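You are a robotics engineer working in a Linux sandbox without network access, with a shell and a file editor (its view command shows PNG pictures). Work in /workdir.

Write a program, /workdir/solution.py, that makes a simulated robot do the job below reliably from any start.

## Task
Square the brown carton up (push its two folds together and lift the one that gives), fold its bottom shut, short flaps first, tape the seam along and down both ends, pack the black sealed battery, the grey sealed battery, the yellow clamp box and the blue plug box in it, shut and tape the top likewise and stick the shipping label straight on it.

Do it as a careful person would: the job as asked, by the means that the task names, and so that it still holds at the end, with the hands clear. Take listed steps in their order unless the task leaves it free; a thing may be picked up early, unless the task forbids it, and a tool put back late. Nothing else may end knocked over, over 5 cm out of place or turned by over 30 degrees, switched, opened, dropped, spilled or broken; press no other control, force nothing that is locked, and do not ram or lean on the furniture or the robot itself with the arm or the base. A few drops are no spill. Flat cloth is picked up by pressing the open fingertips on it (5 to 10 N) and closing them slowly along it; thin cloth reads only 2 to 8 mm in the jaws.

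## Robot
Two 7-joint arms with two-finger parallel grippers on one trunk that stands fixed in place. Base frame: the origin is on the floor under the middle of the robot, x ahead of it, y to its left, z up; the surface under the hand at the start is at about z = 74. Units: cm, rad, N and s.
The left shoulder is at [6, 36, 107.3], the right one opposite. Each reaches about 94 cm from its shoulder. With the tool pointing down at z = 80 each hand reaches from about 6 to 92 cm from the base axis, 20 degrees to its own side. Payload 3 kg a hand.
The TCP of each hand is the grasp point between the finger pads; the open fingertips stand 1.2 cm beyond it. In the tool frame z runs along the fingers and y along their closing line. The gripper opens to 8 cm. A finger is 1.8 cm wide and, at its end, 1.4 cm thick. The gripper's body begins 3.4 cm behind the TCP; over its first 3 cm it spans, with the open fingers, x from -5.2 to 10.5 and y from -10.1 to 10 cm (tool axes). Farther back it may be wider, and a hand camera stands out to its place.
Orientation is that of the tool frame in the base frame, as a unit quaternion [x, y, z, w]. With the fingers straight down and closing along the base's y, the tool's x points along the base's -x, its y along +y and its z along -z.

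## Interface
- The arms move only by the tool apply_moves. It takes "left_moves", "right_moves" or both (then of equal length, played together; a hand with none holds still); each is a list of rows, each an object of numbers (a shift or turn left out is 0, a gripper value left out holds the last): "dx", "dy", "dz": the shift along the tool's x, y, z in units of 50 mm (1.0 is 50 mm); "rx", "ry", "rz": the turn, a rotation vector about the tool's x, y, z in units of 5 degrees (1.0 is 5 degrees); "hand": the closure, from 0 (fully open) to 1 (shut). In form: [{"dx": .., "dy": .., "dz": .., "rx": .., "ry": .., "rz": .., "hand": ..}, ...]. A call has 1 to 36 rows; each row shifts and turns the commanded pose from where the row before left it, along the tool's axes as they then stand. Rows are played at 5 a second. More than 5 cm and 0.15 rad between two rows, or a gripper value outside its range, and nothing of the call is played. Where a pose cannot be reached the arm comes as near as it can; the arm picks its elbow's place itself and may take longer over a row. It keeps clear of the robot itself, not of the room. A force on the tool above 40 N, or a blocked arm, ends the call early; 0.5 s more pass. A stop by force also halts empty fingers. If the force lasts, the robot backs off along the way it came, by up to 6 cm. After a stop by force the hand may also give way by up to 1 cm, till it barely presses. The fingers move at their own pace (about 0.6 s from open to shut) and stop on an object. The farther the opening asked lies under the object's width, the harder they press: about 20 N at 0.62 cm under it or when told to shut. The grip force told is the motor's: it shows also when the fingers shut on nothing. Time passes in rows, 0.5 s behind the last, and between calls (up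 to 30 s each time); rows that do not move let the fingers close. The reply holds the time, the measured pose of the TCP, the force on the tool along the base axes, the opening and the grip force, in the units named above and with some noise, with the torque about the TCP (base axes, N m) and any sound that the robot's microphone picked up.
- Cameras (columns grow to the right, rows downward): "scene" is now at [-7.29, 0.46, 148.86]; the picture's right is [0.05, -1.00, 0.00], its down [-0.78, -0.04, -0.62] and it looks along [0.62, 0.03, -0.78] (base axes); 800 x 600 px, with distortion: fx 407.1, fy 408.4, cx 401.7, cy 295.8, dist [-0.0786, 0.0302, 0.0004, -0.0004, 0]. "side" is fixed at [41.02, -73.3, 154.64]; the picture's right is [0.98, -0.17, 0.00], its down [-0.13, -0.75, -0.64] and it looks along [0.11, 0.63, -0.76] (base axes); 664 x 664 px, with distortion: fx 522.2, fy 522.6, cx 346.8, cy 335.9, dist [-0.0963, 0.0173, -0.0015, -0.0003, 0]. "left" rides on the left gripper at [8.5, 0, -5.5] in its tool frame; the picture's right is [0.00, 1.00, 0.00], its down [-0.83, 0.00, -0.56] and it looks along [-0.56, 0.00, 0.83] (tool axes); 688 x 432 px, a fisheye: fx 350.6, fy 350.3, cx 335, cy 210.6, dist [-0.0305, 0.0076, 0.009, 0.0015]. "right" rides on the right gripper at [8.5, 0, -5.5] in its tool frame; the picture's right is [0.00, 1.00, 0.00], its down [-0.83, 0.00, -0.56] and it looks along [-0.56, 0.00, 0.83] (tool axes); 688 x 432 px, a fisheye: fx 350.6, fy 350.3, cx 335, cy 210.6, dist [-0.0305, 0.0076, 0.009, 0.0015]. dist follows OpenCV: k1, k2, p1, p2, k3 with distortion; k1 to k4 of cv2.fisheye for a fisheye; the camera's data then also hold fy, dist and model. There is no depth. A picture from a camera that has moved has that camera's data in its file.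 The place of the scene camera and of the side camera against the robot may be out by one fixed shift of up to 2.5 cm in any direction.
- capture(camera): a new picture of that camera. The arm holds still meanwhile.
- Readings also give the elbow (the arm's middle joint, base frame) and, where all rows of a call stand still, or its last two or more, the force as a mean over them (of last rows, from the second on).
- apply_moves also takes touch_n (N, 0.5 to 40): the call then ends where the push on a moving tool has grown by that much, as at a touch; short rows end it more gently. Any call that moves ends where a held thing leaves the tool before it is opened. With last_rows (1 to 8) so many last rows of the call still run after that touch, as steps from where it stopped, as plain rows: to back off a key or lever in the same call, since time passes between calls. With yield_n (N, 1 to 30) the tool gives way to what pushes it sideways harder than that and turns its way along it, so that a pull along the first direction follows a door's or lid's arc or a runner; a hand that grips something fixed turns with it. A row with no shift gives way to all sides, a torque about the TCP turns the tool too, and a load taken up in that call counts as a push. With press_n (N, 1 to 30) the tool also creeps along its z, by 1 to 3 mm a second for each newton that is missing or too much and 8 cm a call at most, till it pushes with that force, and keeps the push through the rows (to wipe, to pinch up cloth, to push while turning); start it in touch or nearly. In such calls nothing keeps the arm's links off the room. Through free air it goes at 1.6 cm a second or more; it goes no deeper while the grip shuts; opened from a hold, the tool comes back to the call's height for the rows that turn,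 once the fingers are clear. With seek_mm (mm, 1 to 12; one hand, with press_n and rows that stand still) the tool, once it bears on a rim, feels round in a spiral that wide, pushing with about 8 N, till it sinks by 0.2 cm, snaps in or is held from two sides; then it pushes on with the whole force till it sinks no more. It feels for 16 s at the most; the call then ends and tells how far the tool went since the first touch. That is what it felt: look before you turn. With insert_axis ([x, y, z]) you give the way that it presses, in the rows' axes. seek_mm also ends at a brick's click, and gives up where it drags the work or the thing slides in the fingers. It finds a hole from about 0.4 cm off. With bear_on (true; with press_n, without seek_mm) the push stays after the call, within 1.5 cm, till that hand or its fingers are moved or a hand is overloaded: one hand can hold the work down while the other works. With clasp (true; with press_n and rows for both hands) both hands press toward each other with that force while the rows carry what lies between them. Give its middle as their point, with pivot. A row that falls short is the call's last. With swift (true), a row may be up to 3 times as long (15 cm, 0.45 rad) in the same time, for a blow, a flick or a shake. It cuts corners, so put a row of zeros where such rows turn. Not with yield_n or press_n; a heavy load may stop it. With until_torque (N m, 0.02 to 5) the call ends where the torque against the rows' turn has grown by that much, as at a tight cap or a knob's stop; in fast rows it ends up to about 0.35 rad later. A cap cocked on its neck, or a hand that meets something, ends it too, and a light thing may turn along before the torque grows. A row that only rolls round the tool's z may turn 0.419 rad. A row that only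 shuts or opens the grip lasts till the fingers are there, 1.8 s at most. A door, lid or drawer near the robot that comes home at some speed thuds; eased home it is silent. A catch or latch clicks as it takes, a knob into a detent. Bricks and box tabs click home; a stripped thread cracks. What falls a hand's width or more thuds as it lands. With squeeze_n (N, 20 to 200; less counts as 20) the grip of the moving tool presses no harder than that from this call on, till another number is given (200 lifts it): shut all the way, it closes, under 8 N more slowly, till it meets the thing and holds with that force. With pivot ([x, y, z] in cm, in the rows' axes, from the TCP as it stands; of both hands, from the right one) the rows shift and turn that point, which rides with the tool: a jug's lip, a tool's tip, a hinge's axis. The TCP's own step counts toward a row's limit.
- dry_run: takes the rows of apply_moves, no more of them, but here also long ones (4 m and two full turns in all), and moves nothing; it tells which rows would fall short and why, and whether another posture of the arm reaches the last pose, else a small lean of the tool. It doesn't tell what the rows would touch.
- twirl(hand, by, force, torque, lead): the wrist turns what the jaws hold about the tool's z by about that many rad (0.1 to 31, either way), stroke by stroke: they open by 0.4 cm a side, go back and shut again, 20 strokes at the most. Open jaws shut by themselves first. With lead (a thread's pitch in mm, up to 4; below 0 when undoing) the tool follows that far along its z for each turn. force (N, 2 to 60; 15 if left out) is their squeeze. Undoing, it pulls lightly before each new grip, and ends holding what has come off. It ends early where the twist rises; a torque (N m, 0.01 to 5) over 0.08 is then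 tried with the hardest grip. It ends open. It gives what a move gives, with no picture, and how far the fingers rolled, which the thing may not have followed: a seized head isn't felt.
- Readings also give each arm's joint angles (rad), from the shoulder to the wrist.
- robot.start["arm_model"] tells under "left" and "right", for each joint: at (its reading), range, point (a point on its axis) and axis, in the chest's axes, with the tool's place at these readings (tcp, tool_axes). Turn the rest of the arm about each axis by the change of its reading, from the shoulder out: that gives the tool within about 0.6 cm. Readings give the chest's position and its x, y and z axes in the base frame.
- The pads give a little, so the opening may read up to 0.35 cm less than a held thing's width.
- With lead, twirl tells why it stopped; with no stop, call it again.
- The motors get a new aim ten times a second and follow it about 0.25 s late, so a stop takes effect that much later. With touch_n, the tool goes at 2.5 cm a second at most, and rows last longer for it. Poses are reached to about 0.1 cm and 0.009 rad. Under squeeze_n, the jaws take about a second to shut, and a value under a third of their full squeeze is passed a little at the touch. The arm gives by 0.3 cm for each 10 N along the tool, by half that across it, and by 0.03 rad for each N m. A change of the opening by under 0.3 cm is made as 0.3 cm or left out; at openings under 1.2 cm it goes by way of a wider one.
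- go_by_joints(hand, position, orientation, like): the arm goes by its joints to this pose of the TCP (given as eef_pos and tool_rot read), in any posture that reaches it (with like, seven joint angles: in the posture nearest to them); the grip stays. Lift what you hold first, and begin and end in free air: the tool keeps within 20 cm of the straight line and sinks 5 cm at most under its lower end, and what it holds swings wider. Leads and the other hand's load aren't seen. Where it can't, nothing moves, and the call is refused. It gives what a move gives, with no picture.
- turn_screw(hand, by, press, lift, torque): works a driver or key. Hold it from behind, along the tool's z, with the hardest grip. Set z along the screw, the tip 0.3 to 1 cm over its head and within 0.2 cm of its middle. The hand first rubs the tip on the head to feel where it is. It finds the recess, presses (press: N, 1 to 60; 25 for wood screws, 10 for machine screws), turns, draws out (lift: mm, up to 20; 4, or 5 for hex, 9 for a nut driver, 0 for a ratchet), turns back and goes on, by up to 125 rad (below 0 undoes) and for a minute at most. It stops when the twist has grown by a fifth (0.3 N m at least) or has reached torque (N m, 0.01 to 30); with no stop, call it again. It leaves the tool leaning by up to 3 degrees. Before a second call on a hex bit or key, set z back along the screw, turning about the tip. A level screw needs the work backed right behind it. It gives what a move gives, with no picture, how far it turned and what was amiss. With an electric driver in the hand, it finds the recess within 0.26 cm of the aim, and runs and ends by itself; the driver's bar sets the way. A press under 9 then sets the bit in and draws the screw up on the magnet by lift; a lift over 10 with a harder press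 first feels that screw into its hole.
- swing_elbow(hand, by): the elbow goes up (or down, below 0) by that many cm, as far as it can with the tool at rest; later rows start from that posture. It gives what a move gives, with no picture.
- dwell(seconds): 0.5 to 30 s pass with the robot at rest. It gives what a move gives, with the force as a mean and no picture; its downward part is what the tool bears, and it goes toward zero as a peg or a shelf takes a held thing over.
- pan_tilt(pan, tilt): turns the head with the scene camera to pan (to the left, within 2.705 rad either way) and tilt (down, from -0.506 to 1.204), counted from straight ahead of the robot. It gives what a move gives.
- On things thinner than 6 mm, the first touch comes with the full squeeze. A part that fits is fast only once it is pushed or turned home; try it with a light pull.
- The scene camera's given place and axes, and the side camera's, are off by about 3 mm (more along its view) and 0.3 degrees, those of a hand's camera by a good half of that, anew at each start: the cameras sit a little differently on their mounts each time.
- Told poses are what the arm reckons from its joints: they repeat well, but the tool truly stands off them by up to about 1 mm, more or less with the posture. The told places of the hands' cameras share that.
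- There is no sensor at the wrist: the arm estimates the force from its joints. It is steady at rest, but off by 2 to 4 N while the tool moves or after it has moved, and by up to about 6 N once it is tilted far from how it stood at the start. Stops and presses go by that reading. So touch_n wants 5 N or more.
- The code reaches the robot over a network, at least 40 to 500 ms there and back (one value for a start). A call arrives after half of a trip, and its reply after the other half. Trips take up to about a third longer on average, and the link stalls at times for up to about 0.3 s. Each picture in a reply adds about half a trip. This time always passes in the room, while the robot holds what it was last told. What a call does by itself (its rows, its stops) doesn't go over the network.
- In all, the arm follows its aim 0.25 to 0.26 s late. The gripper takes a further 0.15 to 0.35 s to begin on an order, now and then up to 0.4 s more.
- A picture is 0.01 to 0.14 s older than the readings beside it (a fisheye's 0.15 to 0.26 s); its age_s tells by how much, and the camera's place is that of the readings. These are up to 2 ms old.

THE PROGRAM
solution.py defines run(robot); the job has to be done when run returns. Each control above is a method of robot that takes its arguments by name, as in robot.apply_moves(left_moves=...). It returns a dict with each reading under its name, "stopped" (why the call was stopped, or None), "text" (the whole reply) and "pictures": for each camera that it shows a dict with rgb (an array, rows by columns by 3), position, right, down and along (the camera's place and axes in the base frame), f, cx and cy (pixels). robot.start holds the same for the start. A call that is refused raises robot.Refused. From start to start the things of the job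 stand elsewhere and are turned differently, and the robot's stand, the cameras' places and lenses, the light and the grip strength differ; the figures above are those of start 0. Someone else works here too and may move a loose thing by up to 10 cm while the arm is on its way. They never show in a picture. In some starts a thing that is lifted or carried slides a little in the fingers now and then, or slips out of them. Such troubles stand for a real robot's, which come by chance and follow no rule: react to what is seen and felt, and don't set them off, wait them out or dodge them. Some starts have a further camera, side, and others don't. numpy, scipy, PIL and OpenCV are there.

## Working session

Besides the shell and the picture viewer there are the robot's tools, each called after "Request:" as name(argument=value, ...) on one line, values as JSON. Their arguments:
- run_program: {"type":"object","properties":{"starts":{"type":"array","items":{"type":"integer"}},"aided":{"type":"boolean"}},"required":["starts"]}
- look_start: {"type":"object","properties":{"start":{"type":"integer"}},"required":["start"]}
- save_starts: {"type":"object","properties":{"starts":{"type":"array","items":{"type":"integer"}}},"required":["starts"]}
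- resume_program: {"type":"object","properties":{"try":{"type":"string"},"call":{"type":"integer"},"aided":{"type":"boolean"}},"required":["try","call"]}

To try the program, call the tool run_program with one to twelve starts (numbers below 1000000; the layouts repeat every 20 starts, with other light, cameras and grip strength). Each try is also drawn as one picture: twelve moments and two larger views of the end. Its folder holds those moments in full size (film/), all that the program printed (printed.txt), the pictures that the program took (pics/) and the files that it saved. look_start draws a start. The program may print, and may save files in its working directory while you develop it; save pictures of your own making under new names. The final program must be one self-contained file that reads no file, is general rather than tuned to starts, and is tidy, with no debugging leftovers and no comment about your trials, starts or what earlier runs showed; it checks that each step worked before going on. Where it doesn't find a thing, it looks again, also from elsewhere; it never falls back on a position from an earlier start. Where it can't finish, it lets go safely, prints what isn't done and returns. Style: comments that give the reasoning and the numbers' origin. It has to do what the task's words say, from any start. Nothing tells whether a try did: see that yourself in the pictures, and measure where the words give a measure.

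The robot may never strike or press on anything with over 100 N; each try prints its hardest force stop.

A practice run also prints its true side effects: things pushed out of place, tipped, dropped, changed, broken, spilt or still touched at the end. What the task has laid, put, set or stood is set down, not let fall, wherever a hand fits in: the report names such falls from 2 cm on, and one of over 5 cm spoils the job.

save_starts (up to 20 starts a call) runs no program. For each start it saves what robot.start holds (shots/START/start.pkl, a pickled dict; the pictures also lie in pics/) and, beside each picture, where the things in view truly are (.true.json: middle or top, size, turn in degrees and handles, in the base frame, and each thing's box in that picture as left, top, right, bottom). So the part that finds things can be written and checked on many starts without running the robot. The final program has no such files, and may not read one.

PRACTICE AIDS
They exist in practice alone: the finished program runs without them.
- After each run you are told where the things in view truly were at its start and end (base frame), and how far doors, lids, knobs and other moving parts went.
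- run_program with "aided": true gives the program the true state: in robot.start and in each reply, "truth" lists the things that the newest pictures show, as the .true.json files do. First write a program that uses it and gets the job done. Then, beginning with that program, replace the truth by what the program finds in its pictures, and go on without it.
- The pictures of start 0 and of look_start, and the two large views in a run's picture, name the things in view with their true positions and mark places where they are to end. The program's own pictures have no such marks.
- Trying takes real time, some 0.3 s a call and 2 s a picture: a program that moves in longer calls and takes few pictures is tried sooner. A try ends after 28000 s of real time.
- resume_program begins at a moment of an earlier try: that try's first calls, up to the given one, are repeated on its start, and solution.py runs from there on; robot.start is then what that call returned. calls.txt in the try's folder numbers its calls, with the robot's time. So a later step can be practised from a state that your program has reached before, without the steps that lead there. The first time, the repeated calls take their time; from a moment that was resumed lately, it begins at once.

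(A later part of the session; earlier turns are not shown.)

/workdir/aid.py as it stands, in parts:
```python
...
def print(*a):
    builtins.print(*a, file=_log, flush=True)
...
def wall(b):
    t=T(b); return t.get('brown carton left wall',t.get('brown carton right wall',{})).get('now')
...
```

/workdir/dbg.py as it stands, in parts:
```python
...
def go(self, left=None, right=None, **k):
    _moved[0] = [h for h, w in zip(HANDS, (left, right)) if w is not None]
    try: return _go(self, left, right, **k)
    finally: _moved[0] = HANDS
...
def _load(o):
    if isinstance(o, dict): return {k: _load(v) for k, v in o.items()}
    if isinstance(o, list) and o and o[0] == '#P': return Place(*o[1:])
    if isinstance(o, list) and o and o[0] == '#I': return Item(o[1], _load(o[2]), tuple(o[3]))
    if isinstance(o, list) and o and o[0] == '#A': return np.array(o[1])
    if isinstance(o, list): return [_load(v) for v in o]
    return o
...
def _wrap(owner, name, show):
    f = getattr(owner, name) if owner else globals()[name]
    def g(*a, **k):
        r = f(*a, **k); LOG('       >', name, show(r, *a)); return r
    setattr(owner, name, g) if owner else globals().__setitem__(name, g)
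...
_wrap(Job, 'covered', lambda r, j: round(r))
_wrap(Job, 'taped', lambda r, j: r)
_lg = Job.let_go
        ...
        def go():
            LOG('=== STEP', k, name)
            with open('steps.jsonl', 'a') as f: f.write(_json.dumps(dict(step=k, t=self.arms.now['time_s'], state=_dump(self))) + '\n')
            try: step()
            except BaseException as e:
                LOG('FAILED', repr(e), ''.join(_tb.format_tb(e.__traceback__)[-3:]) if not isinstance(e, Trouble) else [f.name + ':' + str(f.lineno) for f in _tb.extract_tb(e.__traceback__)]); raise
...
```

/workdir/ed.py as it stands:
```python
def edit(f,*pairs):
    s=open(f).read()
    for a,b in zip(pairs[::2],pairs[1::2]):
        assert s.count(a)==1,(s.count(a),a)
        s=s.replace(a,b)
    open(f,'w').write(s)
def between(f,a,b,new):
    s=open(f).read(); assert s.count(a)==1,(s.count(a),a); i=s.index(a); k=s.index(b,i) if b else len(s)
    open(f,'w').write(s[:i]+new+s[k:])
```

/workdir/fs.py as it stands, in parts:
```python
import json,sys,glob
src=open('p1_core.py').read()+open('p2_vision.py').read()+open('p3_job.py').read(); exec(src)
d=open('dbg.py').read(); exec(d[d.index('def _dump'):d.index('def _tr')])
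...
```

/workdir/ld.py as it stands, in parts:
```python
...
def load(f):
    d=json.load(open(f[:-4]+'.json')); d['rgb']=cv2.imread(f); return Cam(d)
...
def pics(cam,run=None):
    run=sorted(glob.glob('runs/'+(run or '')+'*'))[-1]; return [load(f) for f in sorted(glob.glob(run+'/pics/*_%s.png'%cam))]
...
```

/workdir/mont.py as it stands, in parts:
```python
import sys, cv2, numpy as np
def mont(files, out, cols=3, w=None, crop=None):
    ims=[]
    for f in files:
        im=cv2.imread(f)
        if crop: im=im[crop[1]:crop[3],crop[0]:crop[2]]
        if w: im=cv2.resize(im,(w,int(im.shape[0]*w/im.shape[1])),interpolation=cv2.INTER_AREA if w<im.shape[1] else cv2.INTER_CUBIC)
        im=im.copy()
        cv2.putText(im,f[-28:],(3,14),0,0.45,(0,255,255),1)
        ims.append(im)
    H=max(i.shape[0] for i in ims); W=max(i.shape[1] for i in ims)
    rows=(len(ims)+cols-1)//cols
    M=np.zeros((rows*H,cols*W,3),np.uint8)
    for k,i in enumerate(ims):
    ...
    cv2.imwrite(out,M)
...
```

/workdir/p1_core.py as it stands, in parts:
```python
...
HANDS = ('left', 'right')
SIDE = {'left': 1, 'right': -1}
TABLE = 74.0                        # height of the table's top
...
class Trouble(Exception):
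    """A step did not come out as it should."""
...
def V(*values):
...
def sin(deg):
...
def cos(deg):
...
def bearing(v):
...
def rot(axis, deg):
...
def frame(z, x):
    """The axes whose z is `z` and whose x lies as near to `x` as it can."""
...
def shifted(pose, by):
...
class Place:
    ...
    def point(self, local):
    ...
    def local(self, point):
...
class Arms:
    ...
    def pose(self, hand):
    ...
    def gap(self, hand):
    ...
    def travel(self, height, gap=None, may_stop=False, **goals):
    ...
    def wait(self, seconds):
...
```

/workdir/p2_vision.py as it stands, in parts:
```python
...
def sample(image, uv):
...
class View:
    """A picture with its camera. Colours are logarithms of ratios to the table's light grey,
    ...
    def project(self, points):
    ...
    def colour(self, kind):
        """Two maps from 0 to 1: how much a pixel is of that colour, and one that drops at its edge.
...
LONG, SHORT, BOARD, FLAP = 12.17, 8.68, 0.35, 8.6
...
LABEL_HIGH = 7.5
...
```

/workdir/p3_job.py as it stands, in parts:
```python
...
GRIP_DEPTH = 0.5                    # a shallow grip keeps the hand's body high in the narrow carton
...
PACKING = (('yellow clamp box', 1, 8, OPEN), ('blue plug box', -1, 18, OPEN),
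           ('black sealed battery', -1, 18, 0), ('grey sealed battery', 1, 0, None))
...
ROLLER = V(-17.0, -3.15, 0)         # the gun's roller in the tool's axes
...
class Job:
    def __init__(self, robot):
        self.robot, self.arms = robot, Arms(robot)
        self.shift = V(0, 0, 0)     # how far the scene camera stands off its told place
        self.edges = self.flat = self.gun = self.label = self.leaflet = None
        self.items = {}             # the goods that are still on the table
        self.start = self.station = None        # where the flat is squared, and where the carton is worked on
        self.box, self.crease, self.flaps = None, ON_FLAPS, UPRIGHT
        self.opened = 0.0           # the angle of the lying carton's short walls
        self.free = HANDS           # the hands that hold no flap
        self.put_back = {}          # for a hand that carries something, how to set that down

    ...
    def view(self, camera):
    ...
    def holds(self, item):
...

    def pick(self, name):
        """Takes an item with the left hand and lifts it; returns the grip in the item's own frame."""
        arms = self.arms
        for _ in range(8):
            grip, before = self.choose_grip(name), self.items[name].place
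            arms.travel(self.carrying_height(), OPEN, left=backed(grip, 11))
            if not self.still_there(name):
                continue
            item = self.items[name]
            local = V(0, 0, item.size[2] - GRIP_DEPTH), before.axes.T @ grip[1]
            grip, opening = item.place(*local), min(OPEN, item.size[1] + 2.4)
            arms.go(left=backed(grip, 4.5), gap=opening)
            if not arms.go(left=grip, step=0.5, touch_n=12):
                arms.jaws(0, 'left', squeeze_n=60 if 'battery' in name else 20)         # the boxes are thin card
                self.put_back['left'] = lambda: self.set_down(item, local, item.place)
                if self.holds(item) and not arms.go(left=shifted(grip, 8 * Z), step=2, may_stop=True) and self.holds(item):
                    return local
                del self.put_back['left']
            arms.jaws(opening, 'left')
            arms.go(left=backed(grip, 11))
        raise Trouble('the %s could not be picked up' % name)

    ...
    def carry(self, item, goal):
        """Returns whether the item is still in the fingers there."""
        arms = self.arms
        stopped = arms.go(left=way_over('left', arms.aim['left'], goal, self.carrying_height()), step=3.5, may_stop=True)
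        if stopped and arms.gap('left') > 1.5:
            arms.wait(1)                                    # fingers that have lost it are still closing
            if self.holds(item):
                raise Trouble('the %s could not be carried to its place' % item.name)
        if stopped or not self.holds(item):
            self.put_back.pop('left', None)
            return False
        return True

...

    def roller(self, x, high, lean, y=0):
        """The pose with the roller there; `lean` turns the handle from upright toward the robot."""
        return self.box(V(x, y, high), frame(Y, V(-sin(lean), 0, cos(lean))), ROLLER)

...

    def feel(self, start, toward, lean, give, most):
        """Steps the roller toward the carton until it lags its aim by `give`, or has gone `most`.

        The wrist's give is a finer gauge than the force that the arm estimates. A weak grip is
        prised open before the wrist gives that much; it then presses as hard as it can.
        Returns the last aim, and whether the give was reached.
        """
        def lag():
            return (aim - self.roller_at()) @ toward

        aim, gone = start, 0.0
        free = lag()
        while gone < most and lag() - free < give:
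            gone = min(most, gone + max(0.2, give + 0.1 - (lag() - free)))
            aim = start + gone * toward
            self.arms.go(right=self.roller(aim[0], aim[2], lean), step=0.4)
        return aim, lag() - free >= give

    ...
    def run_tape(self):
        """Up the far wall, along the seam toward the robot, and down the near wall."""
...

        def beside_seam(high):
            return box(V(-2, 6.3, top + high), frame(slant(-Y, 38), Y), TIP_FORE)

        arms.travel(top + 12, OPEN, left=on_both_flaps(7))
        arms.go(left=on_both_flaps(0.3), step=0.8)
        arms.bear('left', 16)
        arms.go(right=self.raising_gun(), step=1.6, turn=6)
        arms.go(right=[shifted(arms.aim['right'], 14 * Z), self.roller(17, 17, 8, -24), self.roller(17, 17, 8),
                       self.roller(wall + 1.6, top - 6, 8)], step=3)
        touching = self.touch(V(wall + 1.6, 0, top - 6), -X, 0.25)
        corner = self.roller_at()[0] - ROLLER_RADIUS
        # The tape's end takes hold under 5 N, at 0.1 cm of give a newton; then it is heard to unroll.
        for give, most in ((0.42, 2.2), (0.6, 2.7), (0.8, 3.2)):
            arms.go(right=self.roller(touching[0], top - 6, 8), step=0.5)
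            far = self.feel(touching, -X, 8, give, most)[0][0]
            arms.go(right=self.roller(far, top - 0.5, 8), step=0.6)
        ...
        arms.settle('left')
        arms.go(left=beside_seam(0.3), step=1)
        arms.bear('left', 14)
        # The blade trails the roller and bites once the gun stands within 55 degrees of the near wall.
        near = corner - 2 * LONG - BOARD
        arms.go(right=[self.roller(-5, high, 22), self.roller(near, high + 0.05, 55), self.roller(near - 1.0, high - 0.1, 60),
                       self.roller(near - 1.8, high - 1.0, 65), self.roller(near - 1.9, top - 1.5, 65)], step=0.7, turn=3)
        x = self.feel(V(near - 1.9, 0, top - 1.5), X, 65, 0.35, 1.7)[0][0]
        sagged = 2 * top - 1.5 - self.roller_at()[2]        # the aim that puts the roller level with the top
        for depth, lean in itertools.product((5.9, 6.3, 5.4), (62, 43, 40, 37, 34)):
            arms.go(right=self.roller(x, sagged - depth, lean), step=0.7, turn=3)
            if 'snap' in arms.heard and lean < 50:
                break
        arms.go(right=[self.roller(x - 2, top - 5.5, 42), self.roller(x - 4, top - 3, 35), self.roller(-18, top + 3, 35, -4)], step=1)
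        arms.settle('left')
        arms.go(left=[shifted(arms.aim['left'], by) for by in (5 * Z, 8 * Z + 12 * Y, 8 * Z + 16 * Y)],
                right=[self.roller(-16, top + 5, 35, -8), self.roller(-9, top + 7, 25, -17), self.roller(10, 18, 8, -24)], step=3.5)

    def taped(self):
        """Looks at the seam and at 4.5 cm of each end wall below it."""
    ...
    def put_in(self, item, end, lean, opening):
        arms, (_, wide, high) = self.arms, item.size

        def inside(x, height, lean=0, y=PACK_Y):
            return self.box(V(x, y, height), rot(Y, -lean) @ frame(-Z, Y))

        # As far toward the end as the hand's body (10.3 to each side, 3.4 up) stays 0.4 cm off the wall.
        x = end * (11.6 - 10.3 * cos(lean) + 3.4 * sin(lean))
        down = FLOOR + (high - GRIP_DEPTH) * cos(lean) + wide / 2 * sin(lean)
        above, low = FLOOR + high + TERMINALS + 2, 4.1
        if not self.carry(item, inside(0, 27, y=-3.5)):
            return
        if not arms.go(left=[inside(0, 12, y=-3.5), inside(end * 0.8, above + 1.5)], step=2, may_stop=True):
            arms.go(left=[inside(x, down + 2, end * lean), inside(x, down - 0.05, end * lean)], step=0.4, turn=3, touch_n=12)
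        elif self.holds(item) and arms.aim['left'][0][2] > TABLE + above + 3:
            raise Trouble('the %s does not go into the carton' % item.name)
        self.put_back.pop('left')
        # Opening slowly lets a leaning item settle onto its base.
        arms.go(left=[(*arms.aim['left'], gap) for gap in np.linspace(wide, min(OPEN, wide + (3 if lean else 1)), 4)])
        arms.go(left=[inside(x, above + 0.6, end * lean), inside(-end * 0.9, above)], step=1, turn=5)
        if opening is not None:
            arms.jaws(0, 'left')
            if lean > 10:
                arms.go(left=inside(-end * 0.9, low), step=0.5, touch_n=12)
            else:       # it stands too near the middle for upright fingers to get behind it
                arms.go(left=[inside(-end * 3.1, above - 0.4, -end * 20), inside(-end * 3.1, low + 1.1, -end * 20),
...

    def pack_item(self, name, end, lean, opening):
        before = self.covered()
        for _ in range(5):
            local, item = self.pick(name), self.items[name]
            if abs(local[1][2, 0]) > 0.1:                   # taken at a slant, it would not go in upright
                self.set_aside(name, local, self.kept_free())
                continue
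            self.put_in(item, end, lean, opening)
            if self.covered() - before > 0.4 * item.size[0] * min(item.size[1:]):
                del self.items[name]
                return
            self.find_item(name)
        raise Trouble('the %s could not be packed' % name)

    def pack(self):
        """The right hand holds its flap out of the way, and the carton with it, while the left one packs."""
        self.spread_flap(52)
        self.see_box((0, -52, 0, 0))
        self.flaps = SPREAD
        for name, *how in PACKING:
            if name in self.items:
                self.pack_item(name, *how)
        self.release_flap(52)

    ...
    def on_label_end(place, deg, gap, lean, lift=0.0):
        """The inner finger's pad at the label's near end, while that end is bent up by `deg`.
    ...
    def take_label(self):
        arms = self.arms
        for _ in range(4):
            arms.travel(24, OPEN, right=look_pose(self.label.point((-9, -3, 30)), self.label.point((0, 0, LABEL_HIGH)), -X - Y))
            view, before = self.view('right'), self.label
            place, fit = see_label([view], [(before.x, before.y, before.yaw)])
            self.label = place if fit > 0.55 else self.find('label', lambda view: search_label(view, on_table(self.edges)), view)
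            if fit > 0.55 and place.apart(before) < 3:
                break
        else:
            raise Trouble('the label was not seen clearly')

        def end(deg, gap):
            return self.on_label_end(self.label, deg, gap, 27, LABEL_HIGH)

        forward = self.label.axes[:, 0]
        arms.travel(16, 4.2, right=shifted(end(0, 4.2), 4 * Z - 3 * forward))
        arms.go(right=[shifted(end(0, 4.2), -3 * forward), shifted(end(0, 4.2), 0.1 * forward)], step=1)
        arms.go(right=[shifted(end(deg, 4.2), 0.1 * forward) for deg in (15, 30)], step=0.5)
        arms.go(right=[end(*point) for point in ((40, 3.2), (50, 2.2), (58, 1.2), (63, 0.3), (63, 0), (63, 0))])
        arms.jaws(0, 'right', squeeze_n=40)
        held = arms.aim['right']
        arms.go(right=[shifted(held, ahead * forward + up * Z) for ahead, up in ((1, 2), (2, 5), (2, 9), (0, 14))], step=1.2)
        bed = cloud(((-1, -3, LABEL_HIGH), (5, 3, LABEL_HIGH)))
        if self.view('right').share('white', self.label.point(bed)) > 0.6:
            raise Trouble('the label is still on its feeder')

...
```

```bash
cd /workdir && python3 - <<'EOF'
import json
for s in (6,):
  for l in open('runs/072_start%d/pics.jsonl'%s).readlines()[-9:]:
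    p=json.loads(l)
    print(s,p['at'],[t['centre'] for t in p['truth'] if t['name']=='red tape gun'])
EOF
ls runs/072_start6/pics/*.png | tail -6; python3 mont.py v/a.png 3 460 $(ls runs/072_start6/pics/*.png | tail -6)
```

```text
6 take_gun:687 [[50.0, -40.5, 76.9]]
6 watch:128 []
6 watch:128 []
6 taped:828 []
6 taped:828 []
6 take_label:924 [[50.4, -40.5, 76.9]]
6 take_label:944 [[52.2, -40.1, 76.9]]
6 watch:128 []
6 watch:128 []
runs/072_start6/pics/446_left.png
runs/072_start6/pics/447_right.png
runs/072_start6/pics/452_right.png
runs/072_start6/pics/459_right.png
runs/072_start6/pics/471_left.png
runs/072_start6/pics/472_right.png
```

View /workdir/v/a.png

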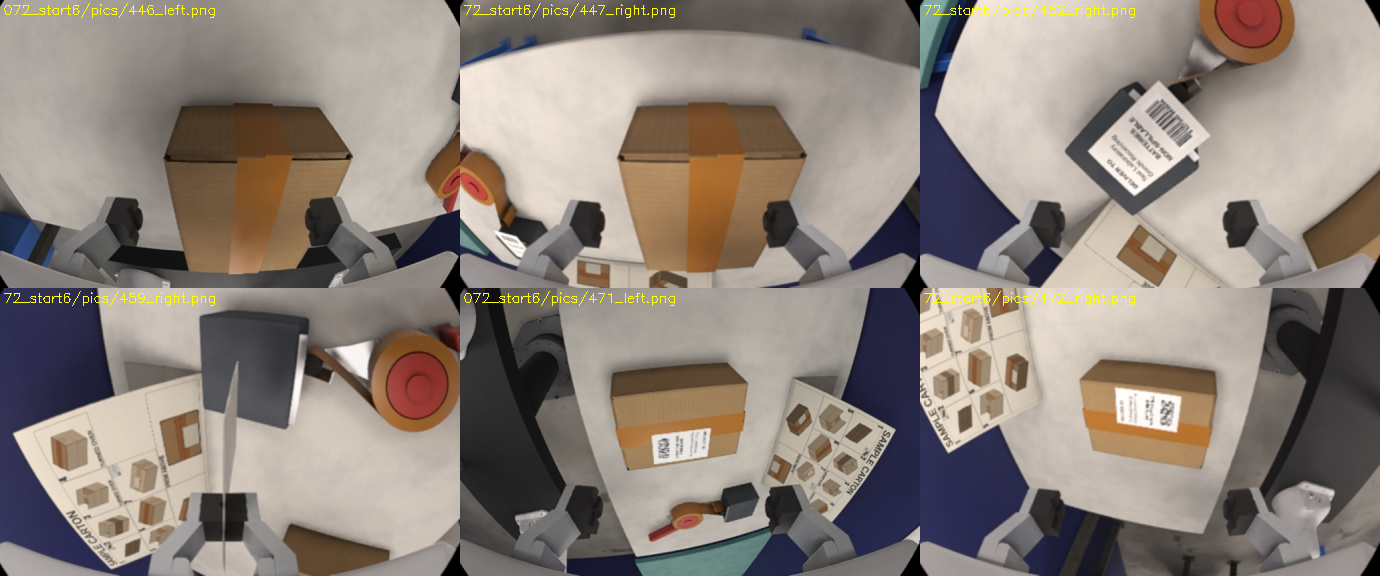

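```bash
cd /workdir && python3 - <<'EOF'
from ed import *
f='p3_job.py'
between(f,"        if not self.carry(item, inside(0, 27, y=-3.5)):","        # Opening slowly","""        # The item passes the right wall's edge with 1 cm to spare; only then does the camera need room at the left flap.
        entry, passed = long / 2 - 7.5, self.crease + high - GRIP_DEPTH - 0.6
        if not self.carry(item, inside(0, 27, y=entry)):
            return
        if not arms.go(left=[inside(0, passed, y=entry), inside(0, passed - 1, y=-3.2), inside(0, 11, y=-3.2),
                             inside(end * 0.8, above + 1.5)], step=2, may_stop=True):
            arms.go(left=[inside(x, down + 2, end * lean), inside(x, down - 0.05, end * lean)], step=0.4, turn=3, touch_n=12)
        if arms.pose('left')[0][2] > TABLE + down + 1.6 and self.still_holds(item):
            raise Trouble('the %s does not go into the carton' % item.name)
        del self.put_back['left']
        if not self.holds(item):
            return
""")
edit(f,"arms, (_, wide, high) = self.arms, item.size","arms, (long, wide, high) = self.arms, item.size",
'''        if stopped and arms.gap('left') > 1.5:
            arms.wait(1)                                    # fingers that have lost it are still closing
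            if self.holds(item):
                raise Trouble('the %s could not be carried to its place' % item.name)
''','''        if stopped and self.still_holds(item):
            raise Trouble('the %s could not be carried to its place' % item.name)
''',
'''    def pick(self, name):''','''    def still_holds(self, item):
        """After a stop: fingers that have lost the item need a moment to close."""
        self.arms.wait(1)
        return self.holds(item)

    def pick(self, name):''',
'''        before = self.covered()
        for _ in range(5):''','''        """Takes the area that was covered before, and returns the one that is covered with the item in."""
        for _ in range(5):''',
'def pack_item(self, name, end, lean, opening):','def pack_item(self, before, name, end, lean, opening):',
'''            if self.covered() - before > 0.4 * item.size[0] * min(item.size[1:]):
                del self.items[name]
                return
''','''            covered = self.covered()
            if covered - before > 0.4 * item.size[0] * min(item.size[1:]):
                del self.items[name]
                return covered
''',
'''        for name, *how in PACKING:
            if name in self.items:
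                self.pack_item(name, *how)
''','''        covered = self.covered()
        for name, *how in PACKING:
            if name in self.items:
                covered = self.pack_item(covered, name, *how)
''',
'''        for depth, lean in itertools.product((5.9, 6.3, 5.4), (62, 43, 40, 37, 34)):
            arms.go(right=self.roller(x, sagged - depth, lean), step=0.7, turn=3)
            if 'snap' in arms.heard and lean < 50:
                break
''','''        # At a lean of 43 degrees the blade meets the wall. Tilting on about the blade lifts the roller
        # off, which draws the tape taut over the teeth.
        for depth, (off, lean) in itertools.product((5.9, 6.3), ((0, 62), (0, 43), (0.3, 40), (0.9, 37), (1.6, 34), (2.4, 33))):
            arms.go(right=self.roller(x - off, sagged - depth, lean), step=0.7, turn=3)
            if 'snap' in arms.heard and lean < 50:
                break
''',
"self.roller(x - 2, top - 5.5, 42), self.roller(x - 4, top - 3, 35)","self.roller(x - 3, top - 5.5, 38), self.roller(x - 4.5, top - 3, 35)",
'''        def end(deg, gap):
            return self.on_label_end(self.label, deg, gap, 27, LABEL_HIGH)

        forward = self.label.axes[:, 0]
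        arms.travel(16, 4.2, right=shifted(end(0, 4.2), 4 * Z - 3 * forward))
        arms.go(right=[shifted(end(0, 4.2), -3 * forward), shifted(end(0, 4.2), 0.1 * forward)], step=1)
        arms.go(right=[shifted(end(deg, 4.2), 0.1 * forward) for deg in (15, 30)], step=0.5)
''','''        def end(deg, gap, lean=27):
            return self.on_label_end(self.label, deg, gap, lean, LABEL_HIGH)

        # One finger lifts the free end while the other hovers over the label; then they close on it.
        # The hand leans less at first, or its body would brush the tape gun.
        forward, level = self.label.axes[:, 0], end(0, 5.7, 20)
        arms.travel(16, 5.7, right=shifted(level, 4 * Z - 3 * forward))
        arms.go(right=[shifted(level, -3 * forward), shifted(level, 0.1 * forward)], step=1)
        arms.go(right=[shifted(end(*point), 0.1 * forward) for point in ((15, 5.7, 23), (30, 5.7, 27))], step=0.5)
''',"((40, 3.2), (50, 2.2),","((33, 4.6), (40, 3.2), (50, 2.2),")
EOF
./mk last=4 072_start3 4
cat > ls_ <<'EOF'
#!/bin/bash
# ls_ runprefix : one-line events per run
for d in /workdir/runs/$1*; do echo "## $(basename $d) $(grep -c . $d/printed.txt)"; grep -E 'TROUBLE|FAILED|!!|# label|taped False|thud|crack|still_there \((np.)?False|run_tape.*snap|find_item' $d/log.txt | grep -vE "TOUCH|snap, rip|rip, snap, rip" | awk 'NR>4 || !/find_item/' | sed -E 's/ [fkrl][bt]=-?[0-9]+//g; s/B\[[^ ]* //; s/ J\[[^ ]*//; s/(bla|blu|gre|yel)\[[^ ]* //g; s/ w=[0-9]+//; s/np\.//; s/ +/ /g; s/\(the readings.*//; s/(run_tape:[0-9]+) R[^ ]* (F[^ ]* g[^ ]*).* snap/\1 \2 snap/' | cut -c1-${2:-170}; done
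EOF
chmod +x ls_
```

```text
try 072_start3 call 142
```

Request:
resume_program(try="072_start3", call=142, aided=true)

```text
start 3: the program ran to its end; ended at 492 s after 70 calls; force stops 0; side effects: none; picture: runs/073_start3/film.png
truly, at the start (base frame, cm): brown carton middle [39.1, 5.9, 74.2], turned -95.0 degrees; black sealed battery middle [68.8, 19.3, 76.9], turned -55.0 degrees; brown carton inside top [34.7, 6.2, 82.8], turned -95.0 degrees; grey sealed battery middle [32.9, 28.0, 76.9], turned -74.0 degrees; yellow clamp box middle [42.6, 33.9, 76.0], turned -144.0 degrees; blue plug box middle [55.4, 25.1, 76.2], turned -166.0 degrees; shipping label middle [61.1, -36.6, 81.5], turned -86.0 degrees; carton leaflet middle [85.9, -13.5, 87.3], turned -93.0 degrees; brown carton back top flap middle [47.0, -11.9, 75.2], turned to 0.0 degrees (shut 90.0, open 0.0); brown carton right top flap middle [46.3, -15.4, 74.5], turned to -0.0 degrees (shut 90.0, open 0.0); label feeder middle [63.7, -36.4, 77.7], turned -86.0 degrees; brown carton front top flap middle [48.5, 5.0, 74.2], turned to 0.0 degrees (shut 90.0, open 0.0); brown carton back wall middle [37.7, -11.1, 75.2], turned to 178.0 degrees (shut 90.0, open 0.0); brown carton right wall middle [37.4, -14.6, 74.5], turned to 2.0 degrees (shut 90.0, open 0.0); brown carton left top flap middle [48.4, 8.6, 74.9], turned to 0.0 degrees (shut 90.0, open 0.0); brown carton left wall middle [39.5, 9.4, 74.9], turned to 2.0 degrees (shut 90.0, open 0.0)
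truly, at the end (base frame, cm): brown carton middle [53.0, 15.7, 87.6], turned -179.0 degrees; black sealed battery middle [62.0, 49.1, 76.9], turned 0.0 degrees; brown carton inside top [53.1, 7.0, 92.1], turned -179.0 degrees; grey sealed battery middle [70.0, 44.7, 76.9], turned -90.0 degrees; yellow clamp box middle [71.0, 33.9, 76.0], turned 90.0 degrees; blue plug box middle [76.0, 27.0, 76.2], turned 180.0 degrees; shipping label middle [61.1, -36.6, 81.5], turned -86.0 degrees; red tape gun middle [39.7, -41.0, 76.9], turned 35.0 degrees; brown carton front bottom flap middle [53.1, 11.4, 92.7], turned to 90.3 degrees (shut 90.0, open 0.0); label feeder middle [63.7, -36.4, 77.7], turned -86.0 degrees; brown carton right bottom flap middle [45.1, 6.8, 92.3], turned to 90.0 degrees (shut 90.0, open 0.0); brown carton right wall middle [40.8, 6.8, 87.6], turned to 88.8 degrees (shut 90.0, open 0.0); brown carton front top flap middle [53.0, 15.8, 78.3], turned to -1.1 degrees (shut 90.0, open 0.0); brown carton left bottom flap middle [60.8, 7.2, 92.3], turned to 90.0 degrees (shut 90.0, open 0.0); brown carton back bottom flap middle [52.9, 2.6, 92.7], turned to 90.1 degrees (shut 90.0, open 0.0)
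truly, parts that move: brown carton back top flap turns from 90 (shut) to 0 (open) degrees: 0 at the start, 0 to 3.6 on the way, 1.4 at the end; brown carton right top flap turns from 90 (shut) to 0 (open) degrees: -0 at the start, -0 to -0 on the way, -0 at the end; brown carton front top flap turns from 90 (shut) to 0 (open) degrees: 0 at the start, -2.7 to 2.7 on the way, -1.1 at the end; brown carton back wall turns from 90 (shut) to 0 (open) degrees: 178 at the start, 45 to 178 on the way, 91.2 at the end; brown carton right wall turns from 90 (shut) to 0 (open) degrees: 2 at the start, 2 to 135 on the way, 88.8 at the end; brown carton left top flap turns from 90 (shut) to 0 (open) degrees: 0 at the start, 0 to 0.2 on the way, 0.1 at the end; brown carton left wall turns from 90 (shut) to 0 (open) degrees: 2 at the start, 2 to 135 on the way, 88.8 at the end; brown carton left bottom flap turns from 90 (shut) to 0 (open) degrees: 0 at the start, 0 to 113.6 on the way, 90 at the end
```

```bash
cd /workdir && ./lq 073 130 | grep -A14 'feel (array(\[-1' | tail -15; ./lq 073 | grep 'taped [TF]'
```

```text
       > feel (array([-11.52,   0.  ,  17.32]), np.False_, array([-11.81,   0.08,  16.95]))
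 435.1 run_tape:818 R[26.8,6.8,97.9] F[-3,-1,-4] g2.3/23N Gh[-0.4,-0.4,-0.0]/1/t90 w=88
 437.6 run_tape:818 R[30.9,6.8,101.8] F[-6,-1,-2] g2.3/24N Gh[-0.4,-0.3,-0.1]/1/t90 w=88
 438.5 run_tape:818 R[31.5,6.8,102.3] F[-6,-0,-3] g2.3/24N Gh[-0.3,-0.4,-0.1]/0/t90 w=88
 439.5 run_tape:818 R[31.8,6.8,102.7] F[-1,0,-5] g2.3/23N Gh[-0.4,-0.4,-0.0]/0/t90 w=88
 440.4 run_tape:818 R[32.0,6.8,103.0] F[-0,-2,-5] g2.2/23N Gh[-0.3,-0.1,-0.0]/0/t90 w=88
 441.5 run_tape:818 R[31.4,6.8,103.1] F[0,-2,-5] g2.2/23N Gh[-0.3,-0.2,-0.1]/0/t90 w=88
 444.4 run_tape:818 R[26.8,6.7,97.5] F[-4,0,-5] g2.3/24N Gh[-0.5,-0.3,-0.0]/1/t90 w=88
 447.0 run_tape:818 R[30.8,6.9,101.4] F[-8,-2,-2] g2.3/23N Gh[-0.5,-0.4,-0.1]/-1/t89 w=88
 448.1 run_tape:818 R[31.3,6.9,101.9] F[-10,-0,-1] g2.3/24N Gh[-0.5,-0.4,-0.1]/0/t90 w=88
 449.2 run_tape:818 R[31.8,6.9,102.3] F[-4,1,-2] g2.3/24N
 450.1 run_tape:818 R[32.0,6.8,102.6] F[-2,-1,-5] g2.3/23N Gh[-0.5,-0.3,-0.1]/-1/t89 w=88
 451.0 run_tape:818 R[31.5,6.7,102.7] F[1,-0,-4] g2.2/24N Gh[-0.5,-0.2,-0.1]/-1/t89 w=88
 454.3 run_tape:821 R[26.9,2.7,111.5] F[-1,-0,-4] g2.2/23N Gh[-0.5,-0.2,-0.1]/-1/t89 w=88
 457.9 run_tape:823 L[49.9,28.6,101.6] F[1,1,1] g8.0 R[63.2,-16.8,109.1] F[1,-0,-6] g2.2/24N Gh[-0.5,-0.1,-0.1]/-6/t89 w=88 snap
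       > taped True
```

```bash
cd /workdir && python3 - <<'EOF'
import json
for l in open('runs/073_start3/pics.jsonl').readlines()[:1]:
    p=json.loads(l); print([t for t in p['truth'] if 'tape' in t['name']])
EOF
python3 mont.py v/a.png 3 460 $(ls runs/073_start3/pics/*.png | tail -3); ./lq 072_start3 130 | awk '$1>425 && $1<466' | cut -c1-100 | tail -18
```

```text
[{'name': 'red tape gun', 'centre': [39.7, -41.1, 76.9], 'size': [30.7, 12.5, 5.8], 'yaw': 35.0, 'tilt': 0, 'foot_top_z': [74.0, 79.8], 'handles': [[33.1, -47.9, 76.9]]}]
 434.4 feel:758 R[25.5,6.8,101.3] F[-6,-0,-3] g2.3/24N Gh[-0.5,-0.4,0.1]/2/t91 w=89
 435.3 feel:758 R[25.5,6.8,101.3] F[-6,-0,-3] g2.3/24N Gh[-0.4,-0.4,0.1]/2/t91 w=89
 437.2 run_tape:813 R[26.0,6.8,97.8] F[-4,-1,-4] g2.3/24N Gh[-0.4,-0.3,0.1]/2/t91 w=89 rip
 439.7 run_tape:813 R[30.2,6.8,101.8] F[-8,-1,-3] g2.3/23N Gh[-0.5,-0.4,0.0]/2/t91 w=89
 440.8 run_tape:813 R[30.9,6.9,102.3] F[-8,0,-0] g2.4/24N Gh[-0.5,-0.4,-0.1]/2/t91 w=89
 441.9 run_tape:813 R[31.7,7.0,102.8] F[-9,1,2] g2.4/24N Gh[-0.5,-0.5,-0.1]/1/t90 w=89
 443.0 run_tape:813 R[32.5,7.0,103.3] F[-9,-1,3] g2.5/24N Gh[-0.4,-0.6,-0.1]/1/t90 w=89
 446.3 run_tape:813 R[26.2,6.7,97.5] F[0,1,-5] g2.5/24N Gh[-0.4,-0.7,-0.1]/1/t90 w=89
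 448.8 run_tape:813 R[30.4,6.8,101.3] F[1,0,-5] g2.4/23N Gh[-0.4,-0.7,-0.0]/1/t90 w=89
 450.0 run_tape:813 R[31.0,6.8,101.8] F[-5,-1,-2] g2.4/24N Gh[-0.5,-0.7,-0.1]/0/t90 w=89
 451.1 run_tape:813 R[31.7,6.9,102.4] F[-9,0,1] g2.5/23N Gh[-0.4,-0.6,-0.1]/0/t90 w=89
 452.2 run_tape:813 R[32.5,7.0,102.9] F[-11,-2,6] g2.5/24N Gh[-0.4,-0.7,-0.0]/0/t90 w=89
 455.3 run_tape:813 R[26.1,6.8,98.4] F[1,0,-4] g2.5/24N Gh[-0.4,-0.7,-0.1]/0/t90 w=89
 457.8 run_tape:813 R[30.5,6.8,102.3] F[2,0,-6] g2.5/24N
 458.9 run_tape:813 R[31.2,6.8,102.7] F[0,-1,-4] g2.5/24N
 460.1 run_tape:813 R[32.0,6.9,103.2] F[-1,0,-6] g2.5/23N
 461.2 run_tape:813 R[32.9,6.8,103.5] F[1,-1,-6] g2.5/23N Gh[-0.3,-0.7,-0.1]/0/t90 w=89
 465.3 run_tape:816 R[26.9,2.8,111.7] F[-0,0,-5] g2.5/23N Gh[-0.4,-0.7,-0.1]/0/t89 w=89 snap
```

View /workdir/v/a.png

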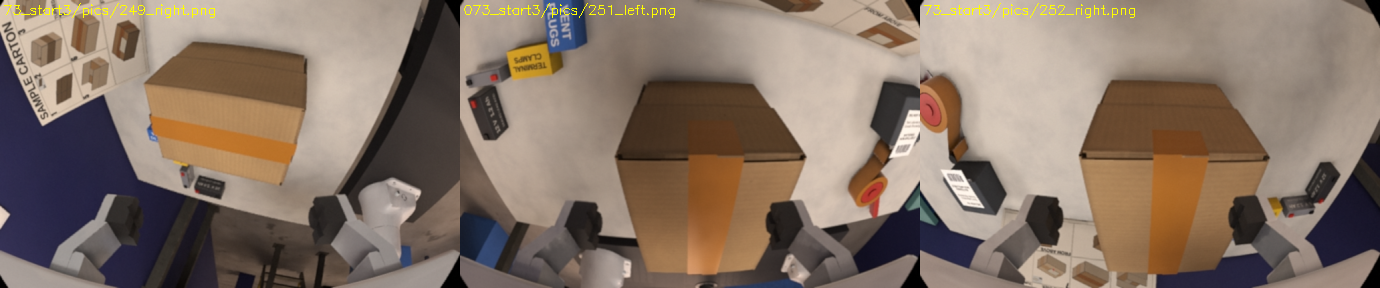

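```bash
cd /workdir && python3 - <<'EOF'
from ed import *
f='p3_job.py'
between(f,'    def roller(self, x, high, lean, y=0):','    def feel(','''    def handle_angle(self):
        """How the gun is turned in the jaws: its handle's top passes right under the hand's camera."""
        view, (position, axes) = self.view('right'), self.arms.pose('right')
        across = np.array([(7, y, -1.45) for y in np.arange(-3.5, 3.5, 0.05)])
        red = sample(view.colour('red')[0], view.project([position + across @ axes.T]))[0]
        if red.sum() < 15:
            raise Trouble('the tape gun is not seen in the fingers')
        return bearing(red @ across)

    def roller(self, x, high, lean, y=0):
        """The pose with the roller there; `lean` turns the handle from upright toward the robot."""
        turned = rot(Z, self.askew)
        return self.box(V(x, y, high), frame(Y, V(-sin(lean), 0, cos(lean))) @ turned.T, turned @ ROLLER)

    def roller_at(self):
        position, axes = self.arms.pose('right')
        return self.box.local(position + axes @ rot(Z, self.askew) @ ROLLER)

''')
edit(f,'''        self.free = HANDS           # the hands that hold no flap
''','''        self.askew = 0.0            # by how much the tape gun has turned in the jaws
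        self.free = HANDS           # the hands that hold no flap
''',
'''        arms.go(right=[shifted(arms.aim['right'], 14 * Z), self.roller(17, 17, 8, -24)''','''        straight, self.askew = self.handle_angle(), 0.0
        arms.go(right=[shifted(arms.aim['right'], 14 * Z), self.roller(17, 17, 8, -24)''',
'''        sagged = 2 * top - 1.5 - self.roller_at()[2]        # the aim that puts the roller level with the top
''','''        reckoned = self.roller_at()
        sagged = 2 * top - 1.5 - reckoned[2]                # the aim that puts the roller level with the top
        # A weak grip has been prised by up to 8 degrees now, which would leave the blade above the wall.
        self.askew = self.handle_angle() - straight
        x += self.roller_at()[0] - reckoned[0]
''')
edit('dbg.py',"_wrap(Job, 'taped',","_wrap(Job, 'handle_angle', lambda r, j: round(r, 1))\n_wrap(Job, 'taped',")
EOF
./mk last=4 072_start3 4
```

```text
try 072_start3 call 142
```

Request:
resume_program(try="072_start3", call=142, aided=true)

```text
start 3: the program ran to its end; ended at 478 s after 61 calls; force stops 0; side effects: none; picture: runs/074_start3/film.png
truly, at the start (base frame, cm): brown carton middle [39.1, 5.9, 74.2], turned -95.0 degrees; black sealed battery middle [68.8, 19.3, 76.9], turned -55.0 degrees; brown carton inside top [34.7, 6.2, 82.8], turned -95.0 degrees; grey sealed battery middle [32.9, 28.0, 76.9], turned -74.0 degrees; yellow clamp box middle [42.6, 33.9, 76.0], turned -144.0 degrees; blue plug box middle [55.4, 25.1, 76.2], turned -166.0 degrees; shipping label middle [61.1, -36.6, 81.5], turned -86.0 degrees; carton leaflet middle [85.9, -13.5, 87.3], turned -93.0 degrees; brown carton back top flap middle [47.0, -11.9, 75.2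], turned to 0.0 degrees (shut 90.0, open 0.0); brown carton right top flap middle [46.3, -15.4, 74.5], turned to -0.0 degrees (shut 90.0, open 0.0); label feeder middle [63.7, -36.4, 77.7], turned -86.0 degrees; brown carton front top flap middle [48.5, 5.0, 74.2], turned to 0.0 degrees (shut 90.0, open 0.0); brown carton back wall middle [37.7, -11.1, 75.2], turned to 178.0 degrees (shut 90.0, open 0.0); brown carton right wall middle [37.4, -14.6, 74.5], turned to 2.0 degrees (shut 90.0, open 0.0); brown carton left top flap middle [48.4, 8.6, 74.9], turned to 0.0 degrees (shut 90.0, open 0.0); brown carton left wall middle [39.5, 9.4, 74.9], turned to 2.0 degrees (shut 90.0, open 0.0)
truly, at the end (base frame, cm): brown carton middle [53.0, 15.6, 87.6], turned -179.0 degrees; black sealed battery middle [62.0, 49.1, 76.9], turned 0.0 degrees; brown carton inside top [53.1, 7.0, 92.1], turned -179.0 degrees; grey sealed battery middle [70.0, 44.7, 76.9], turned -90.0 degrees; yellow clamp box middle [71.0, 33.9, 76.0], turned 90.0 degrees; blue plug box middle [76.0, 27.0, 76.2], turned 180.0 degrees; shipping label middle [61.1, -36.6, 81.5], turned -86.0 degrees; red tape gun middle [39.6, -41.0, 76.9], turned 35.0 degrees; brown carton front bottom flap middle [53.1, 11.3, 92.7], turned to 90.3 degrees (shut 90.0, open 0.0); label feeder middle [63.7, -36.4, 77.7], turned -86.0 degrees; brown carton right bottom flap middle [45.1, 6.8, 92.3], turned to 90.0 degrees (shut 90.0, open 0.0); brown carton right wall middle [40.8, 6.8, 87.6], turned to 88.8 degrees (shut 90.0, open 0.0); brown carton front top flap middle [53.0, 15.7, 78.3], turned to -1.3 degrees (shut 90.0, open 0.0); brown carton left bottom flap middle [60.8, 7.1, 92.3], turned to 90.0 degrees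 (shut 90.0, open 0.0); brown carton back bottom flap middle [52.9, 2.6, 92.7], turned to 90.2 degrees (shut 90.0, open 0.0)
truly, parts that move: brown carton back top flap turns from 90 (shut) to 0 (open) degrees: 0 at the start, 0 to 2.2 on the way, 1 at the end; brown carton right top flap turns from 90 (shut) to 0 (open) degrees: -0 at the start, -0 to -0 on the way, -0 at the end; brown carton front top flap turns from 90 (shut) to 0 (open) degrees: 0 at the start, -3.1 to 0.8 on the way, -1.3 at the end; brown carton back wall turns from 90 (shut) to 0 (open) degrees: 178 at the start, 91 to 178 on the way, 91.2 at the end; brown carton right wall turns from 90 (shut) to 0 (open) degrees: 2 at the start, 2 to 89 on the way, 88.8 at the end; brown carton left top flap turns from 90 (shut) to 0 (open) degrees: 0 at the start, 0 to 0.1 on the way, 0.1 at the end; brown carton left wall turns from 90 (shut) to 0 (open) degrees: 2 at the start, 2 to 89 on the way, 88.8 at the end; brown carton front bottom flap turns from 90 (shut) to 0 (open) degrees: 52.8 at the start, 52.8 to 90.3 on the way, 90.3 at the end
```

```bash
cd /workdir && ./lq 074 130 | grep -A14 'feel (array(\[-1' | tail -15; ./lq 074 | grep -E 'taped [TF]|handle_angle'; python3 mont.py v/a.png 3 460 $(ls runs/074_start3/pics/*.png | tail -5 | sed -n '1p;4p;5p')
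```

```text
       > feel (array([-11.49,   0.  ,  17.32]), np.False_, array([-11.8 ,   0.1 ,  16.97]))
 432.7 handle_ang:741 PIC ['right']
       > handle_angle 4.3
 434.8 run_tape:834 R[26.1,6.8,97.8] F[-4,0,-4] g2.3/23N Gh[-0.4,-0.4,0.1]/2/t90 w=88
 437.3 run_tape:834 R[30.4,6.8,101.7] F[-3,-1,-4] g2.3/23N Gh[-0.3,-0.4,0.1]/2/t91 w=88 snap
 440.6 run_tape:837 R[26.8,2.8,111.5] F[0,-0,-4] g2.2/23N Gh[-0.3,-0.1,0.1]/2/t91 w=88
 444.1 run_tape:839 L[49.9,28.6,101.6] F[1,1,1] g8.0 R[63.1,-16.8,109.1] F[-1,0,-5] g2.2/24N Gh[-0.3,-0.1,0.0]/5/t91 w=88
 447.6 return_gun:732 R[44.9,-33.6,95.0] F[-0,-0,-5] g2.2/24N Gh[-0.3,-0.1,0.1]/2/t91 w=88
 455.6 return_gun:733 R[38.2,-44.3,77.4] F[-1,1,-4] g2.2/23N Gh[-0.3,-0.0,0.0]/46/t2 w=88
 456.7 return_gun:733 R[38.1,-44.3,77.4] F[0,1,-3] g2.2/24N Gh[-0.3,-0.1,-0.0]/35/t2 w=88
 458.0 return_gun:734 R[38.1,-44.3,76.9] F[1,2,3] g2.2/23N Gh[-0.3,0.0,-0.0]/36/t0 w=88
 460.1 return_gun:735 L[49.9,28.6,101.6] F[1,1,1] g8.0 R[38.1,-44.3,76.9] F[2,1,-1] g3.6 G[39.6,-41.0,76.9]/35/t0 w=88
 462.0 return_gun:737 R[37.1,-45.0,88.8] F[-0,0,-2] g3.6
 465.5 park:117 R[42.1,-41.9,109.8] F[-1,1,-2] g8.0
 468.2 watch:127 L[45.0,24.7,114.4] F[1,1,1] g8.0 R[44.9,-10.6,114.4] F[0,1,-3] g8.0 w=88
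       > handle_angle 0.6
       > handle_angle 4.3
       > taped True
```

View /workdir/v/a.png

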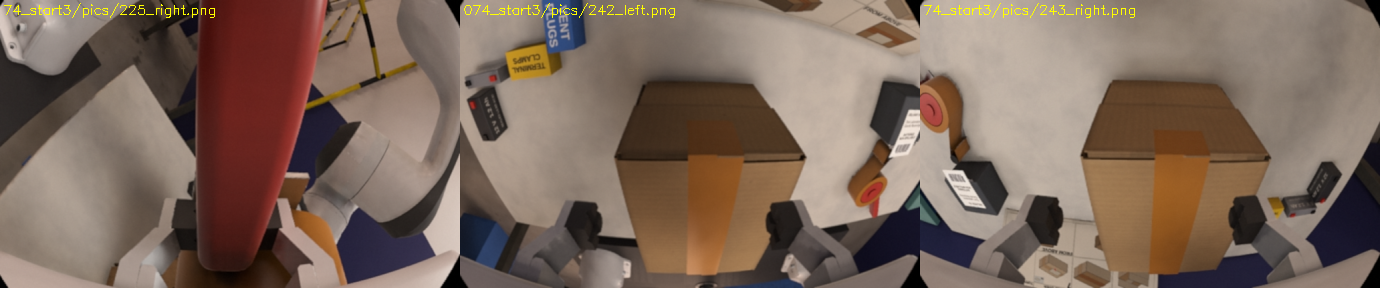

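```bash
cd /workdir && cat > tl.py <<'EOF'
# tape lengths down the walls in the taped() pictures
exec(open('fs.py').read().split("if __name__")[0])
import os
def pic(f):
    d=json.load(open(f[:-4]+'.json')); d['rgb']=cv2.imread(f)[...,::-1].copy(); return d
def hv(f,gap=8):
    d=pic(f); A=np.array([d['right'],d['down'],d['along']]).T@np.array([[0,1,0],[-.8268,0,-.5625],[-.5625,0,.8268]]); return View(d,hand=(A,gap))
for pre in sys.argv[1:]:
  for d in sorted(glob.glob('runs/'+pre+'*')):
    if not os.path.exists(d+'/pics.jsonl'): continue
    P=[json.loads(l) for l in open(d+'/pics.jsonl')]; F=sorted(glob.glob(d+'/pics/*.png'),key=lambda f:int(os.path.basename(f).split('_')[0]))[-len(P):]; out=[]
    for f,p in zip(F,P):
        if not p['at'].startswith('taped'): continue
        st=_load(p['state']); box=st['box']; top=st['crease']+1.5*BOARD; end=SIDE[p['cam'][0]]; v=hv(f); t=v.colour('tape')[0]
        zs=np.arange(0,top,.1); s=sample(t,v.project(box.point([[(end*(LONG+BOARD/2),y,top-z) for z in zs] for y in (-.9,0,.9)]))).mean(0)
        ys=np.arange(-5,5,.05); w=sample(t,v.project(box.point([[(end*8,y,top) for y in ys]])))[0]
        k=np.nonzero((s<.5)&(zs>1.2))[0]; out.append('%s %.1f y%+.1f'%('far' if end>0 else 'near',zs[k[0]] if len(k) else top,ys@w/(w.sum()+1e-6)))
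    print(d[5:],' | '.join(out))
EOF
python3 tl.py 071 072 073 074; python3 - <<'EOF'
import cv2
im=cv2.imread('/workdir/runs/072_start6/pics/459_right.png'); cv2.imwrite('/workdir/v/a.png',cv2.resize(cv2.rotate(im[110:432,0:330],cv2.ROTATE_90_CLOCKWISE),None,fx=2.6,fy=2.6,interpolation=cv2.INTER_CUBIC))
EOF
```

```text
071_start3 far 6.1 y+0.0 | near 6.8 y+0.3
072_start0 far 4.3 y-0.2 | near 6.3 y-0.2
072_start1 far 5.8 y-0.1 | near 6.1 y-0.2 | far 9.3 y+0.0 | near 7.3 y-0.0
072_start2 far 6.0 y-0.1 | near 6.1 y-0.3 | far 9.8 y+0.0 | near 10.1 y-0.1
072_start3 far 6.1 y-0.0 | near 6.8 y+0.3 | far 7.4 y+0.1 | near 10.5 y+0.4
072_start4 
072_start6 far 6.0 y-0.4 | near 5.8 y-0.4 | far 8.0 y-0.2 | near 9.6 y-0.3
073_start3 far 6.1 y+0.1 | near 4.7 y+0.3
074_start3 far 6.3 y+0.1 | near 4.7 y+0.3
```

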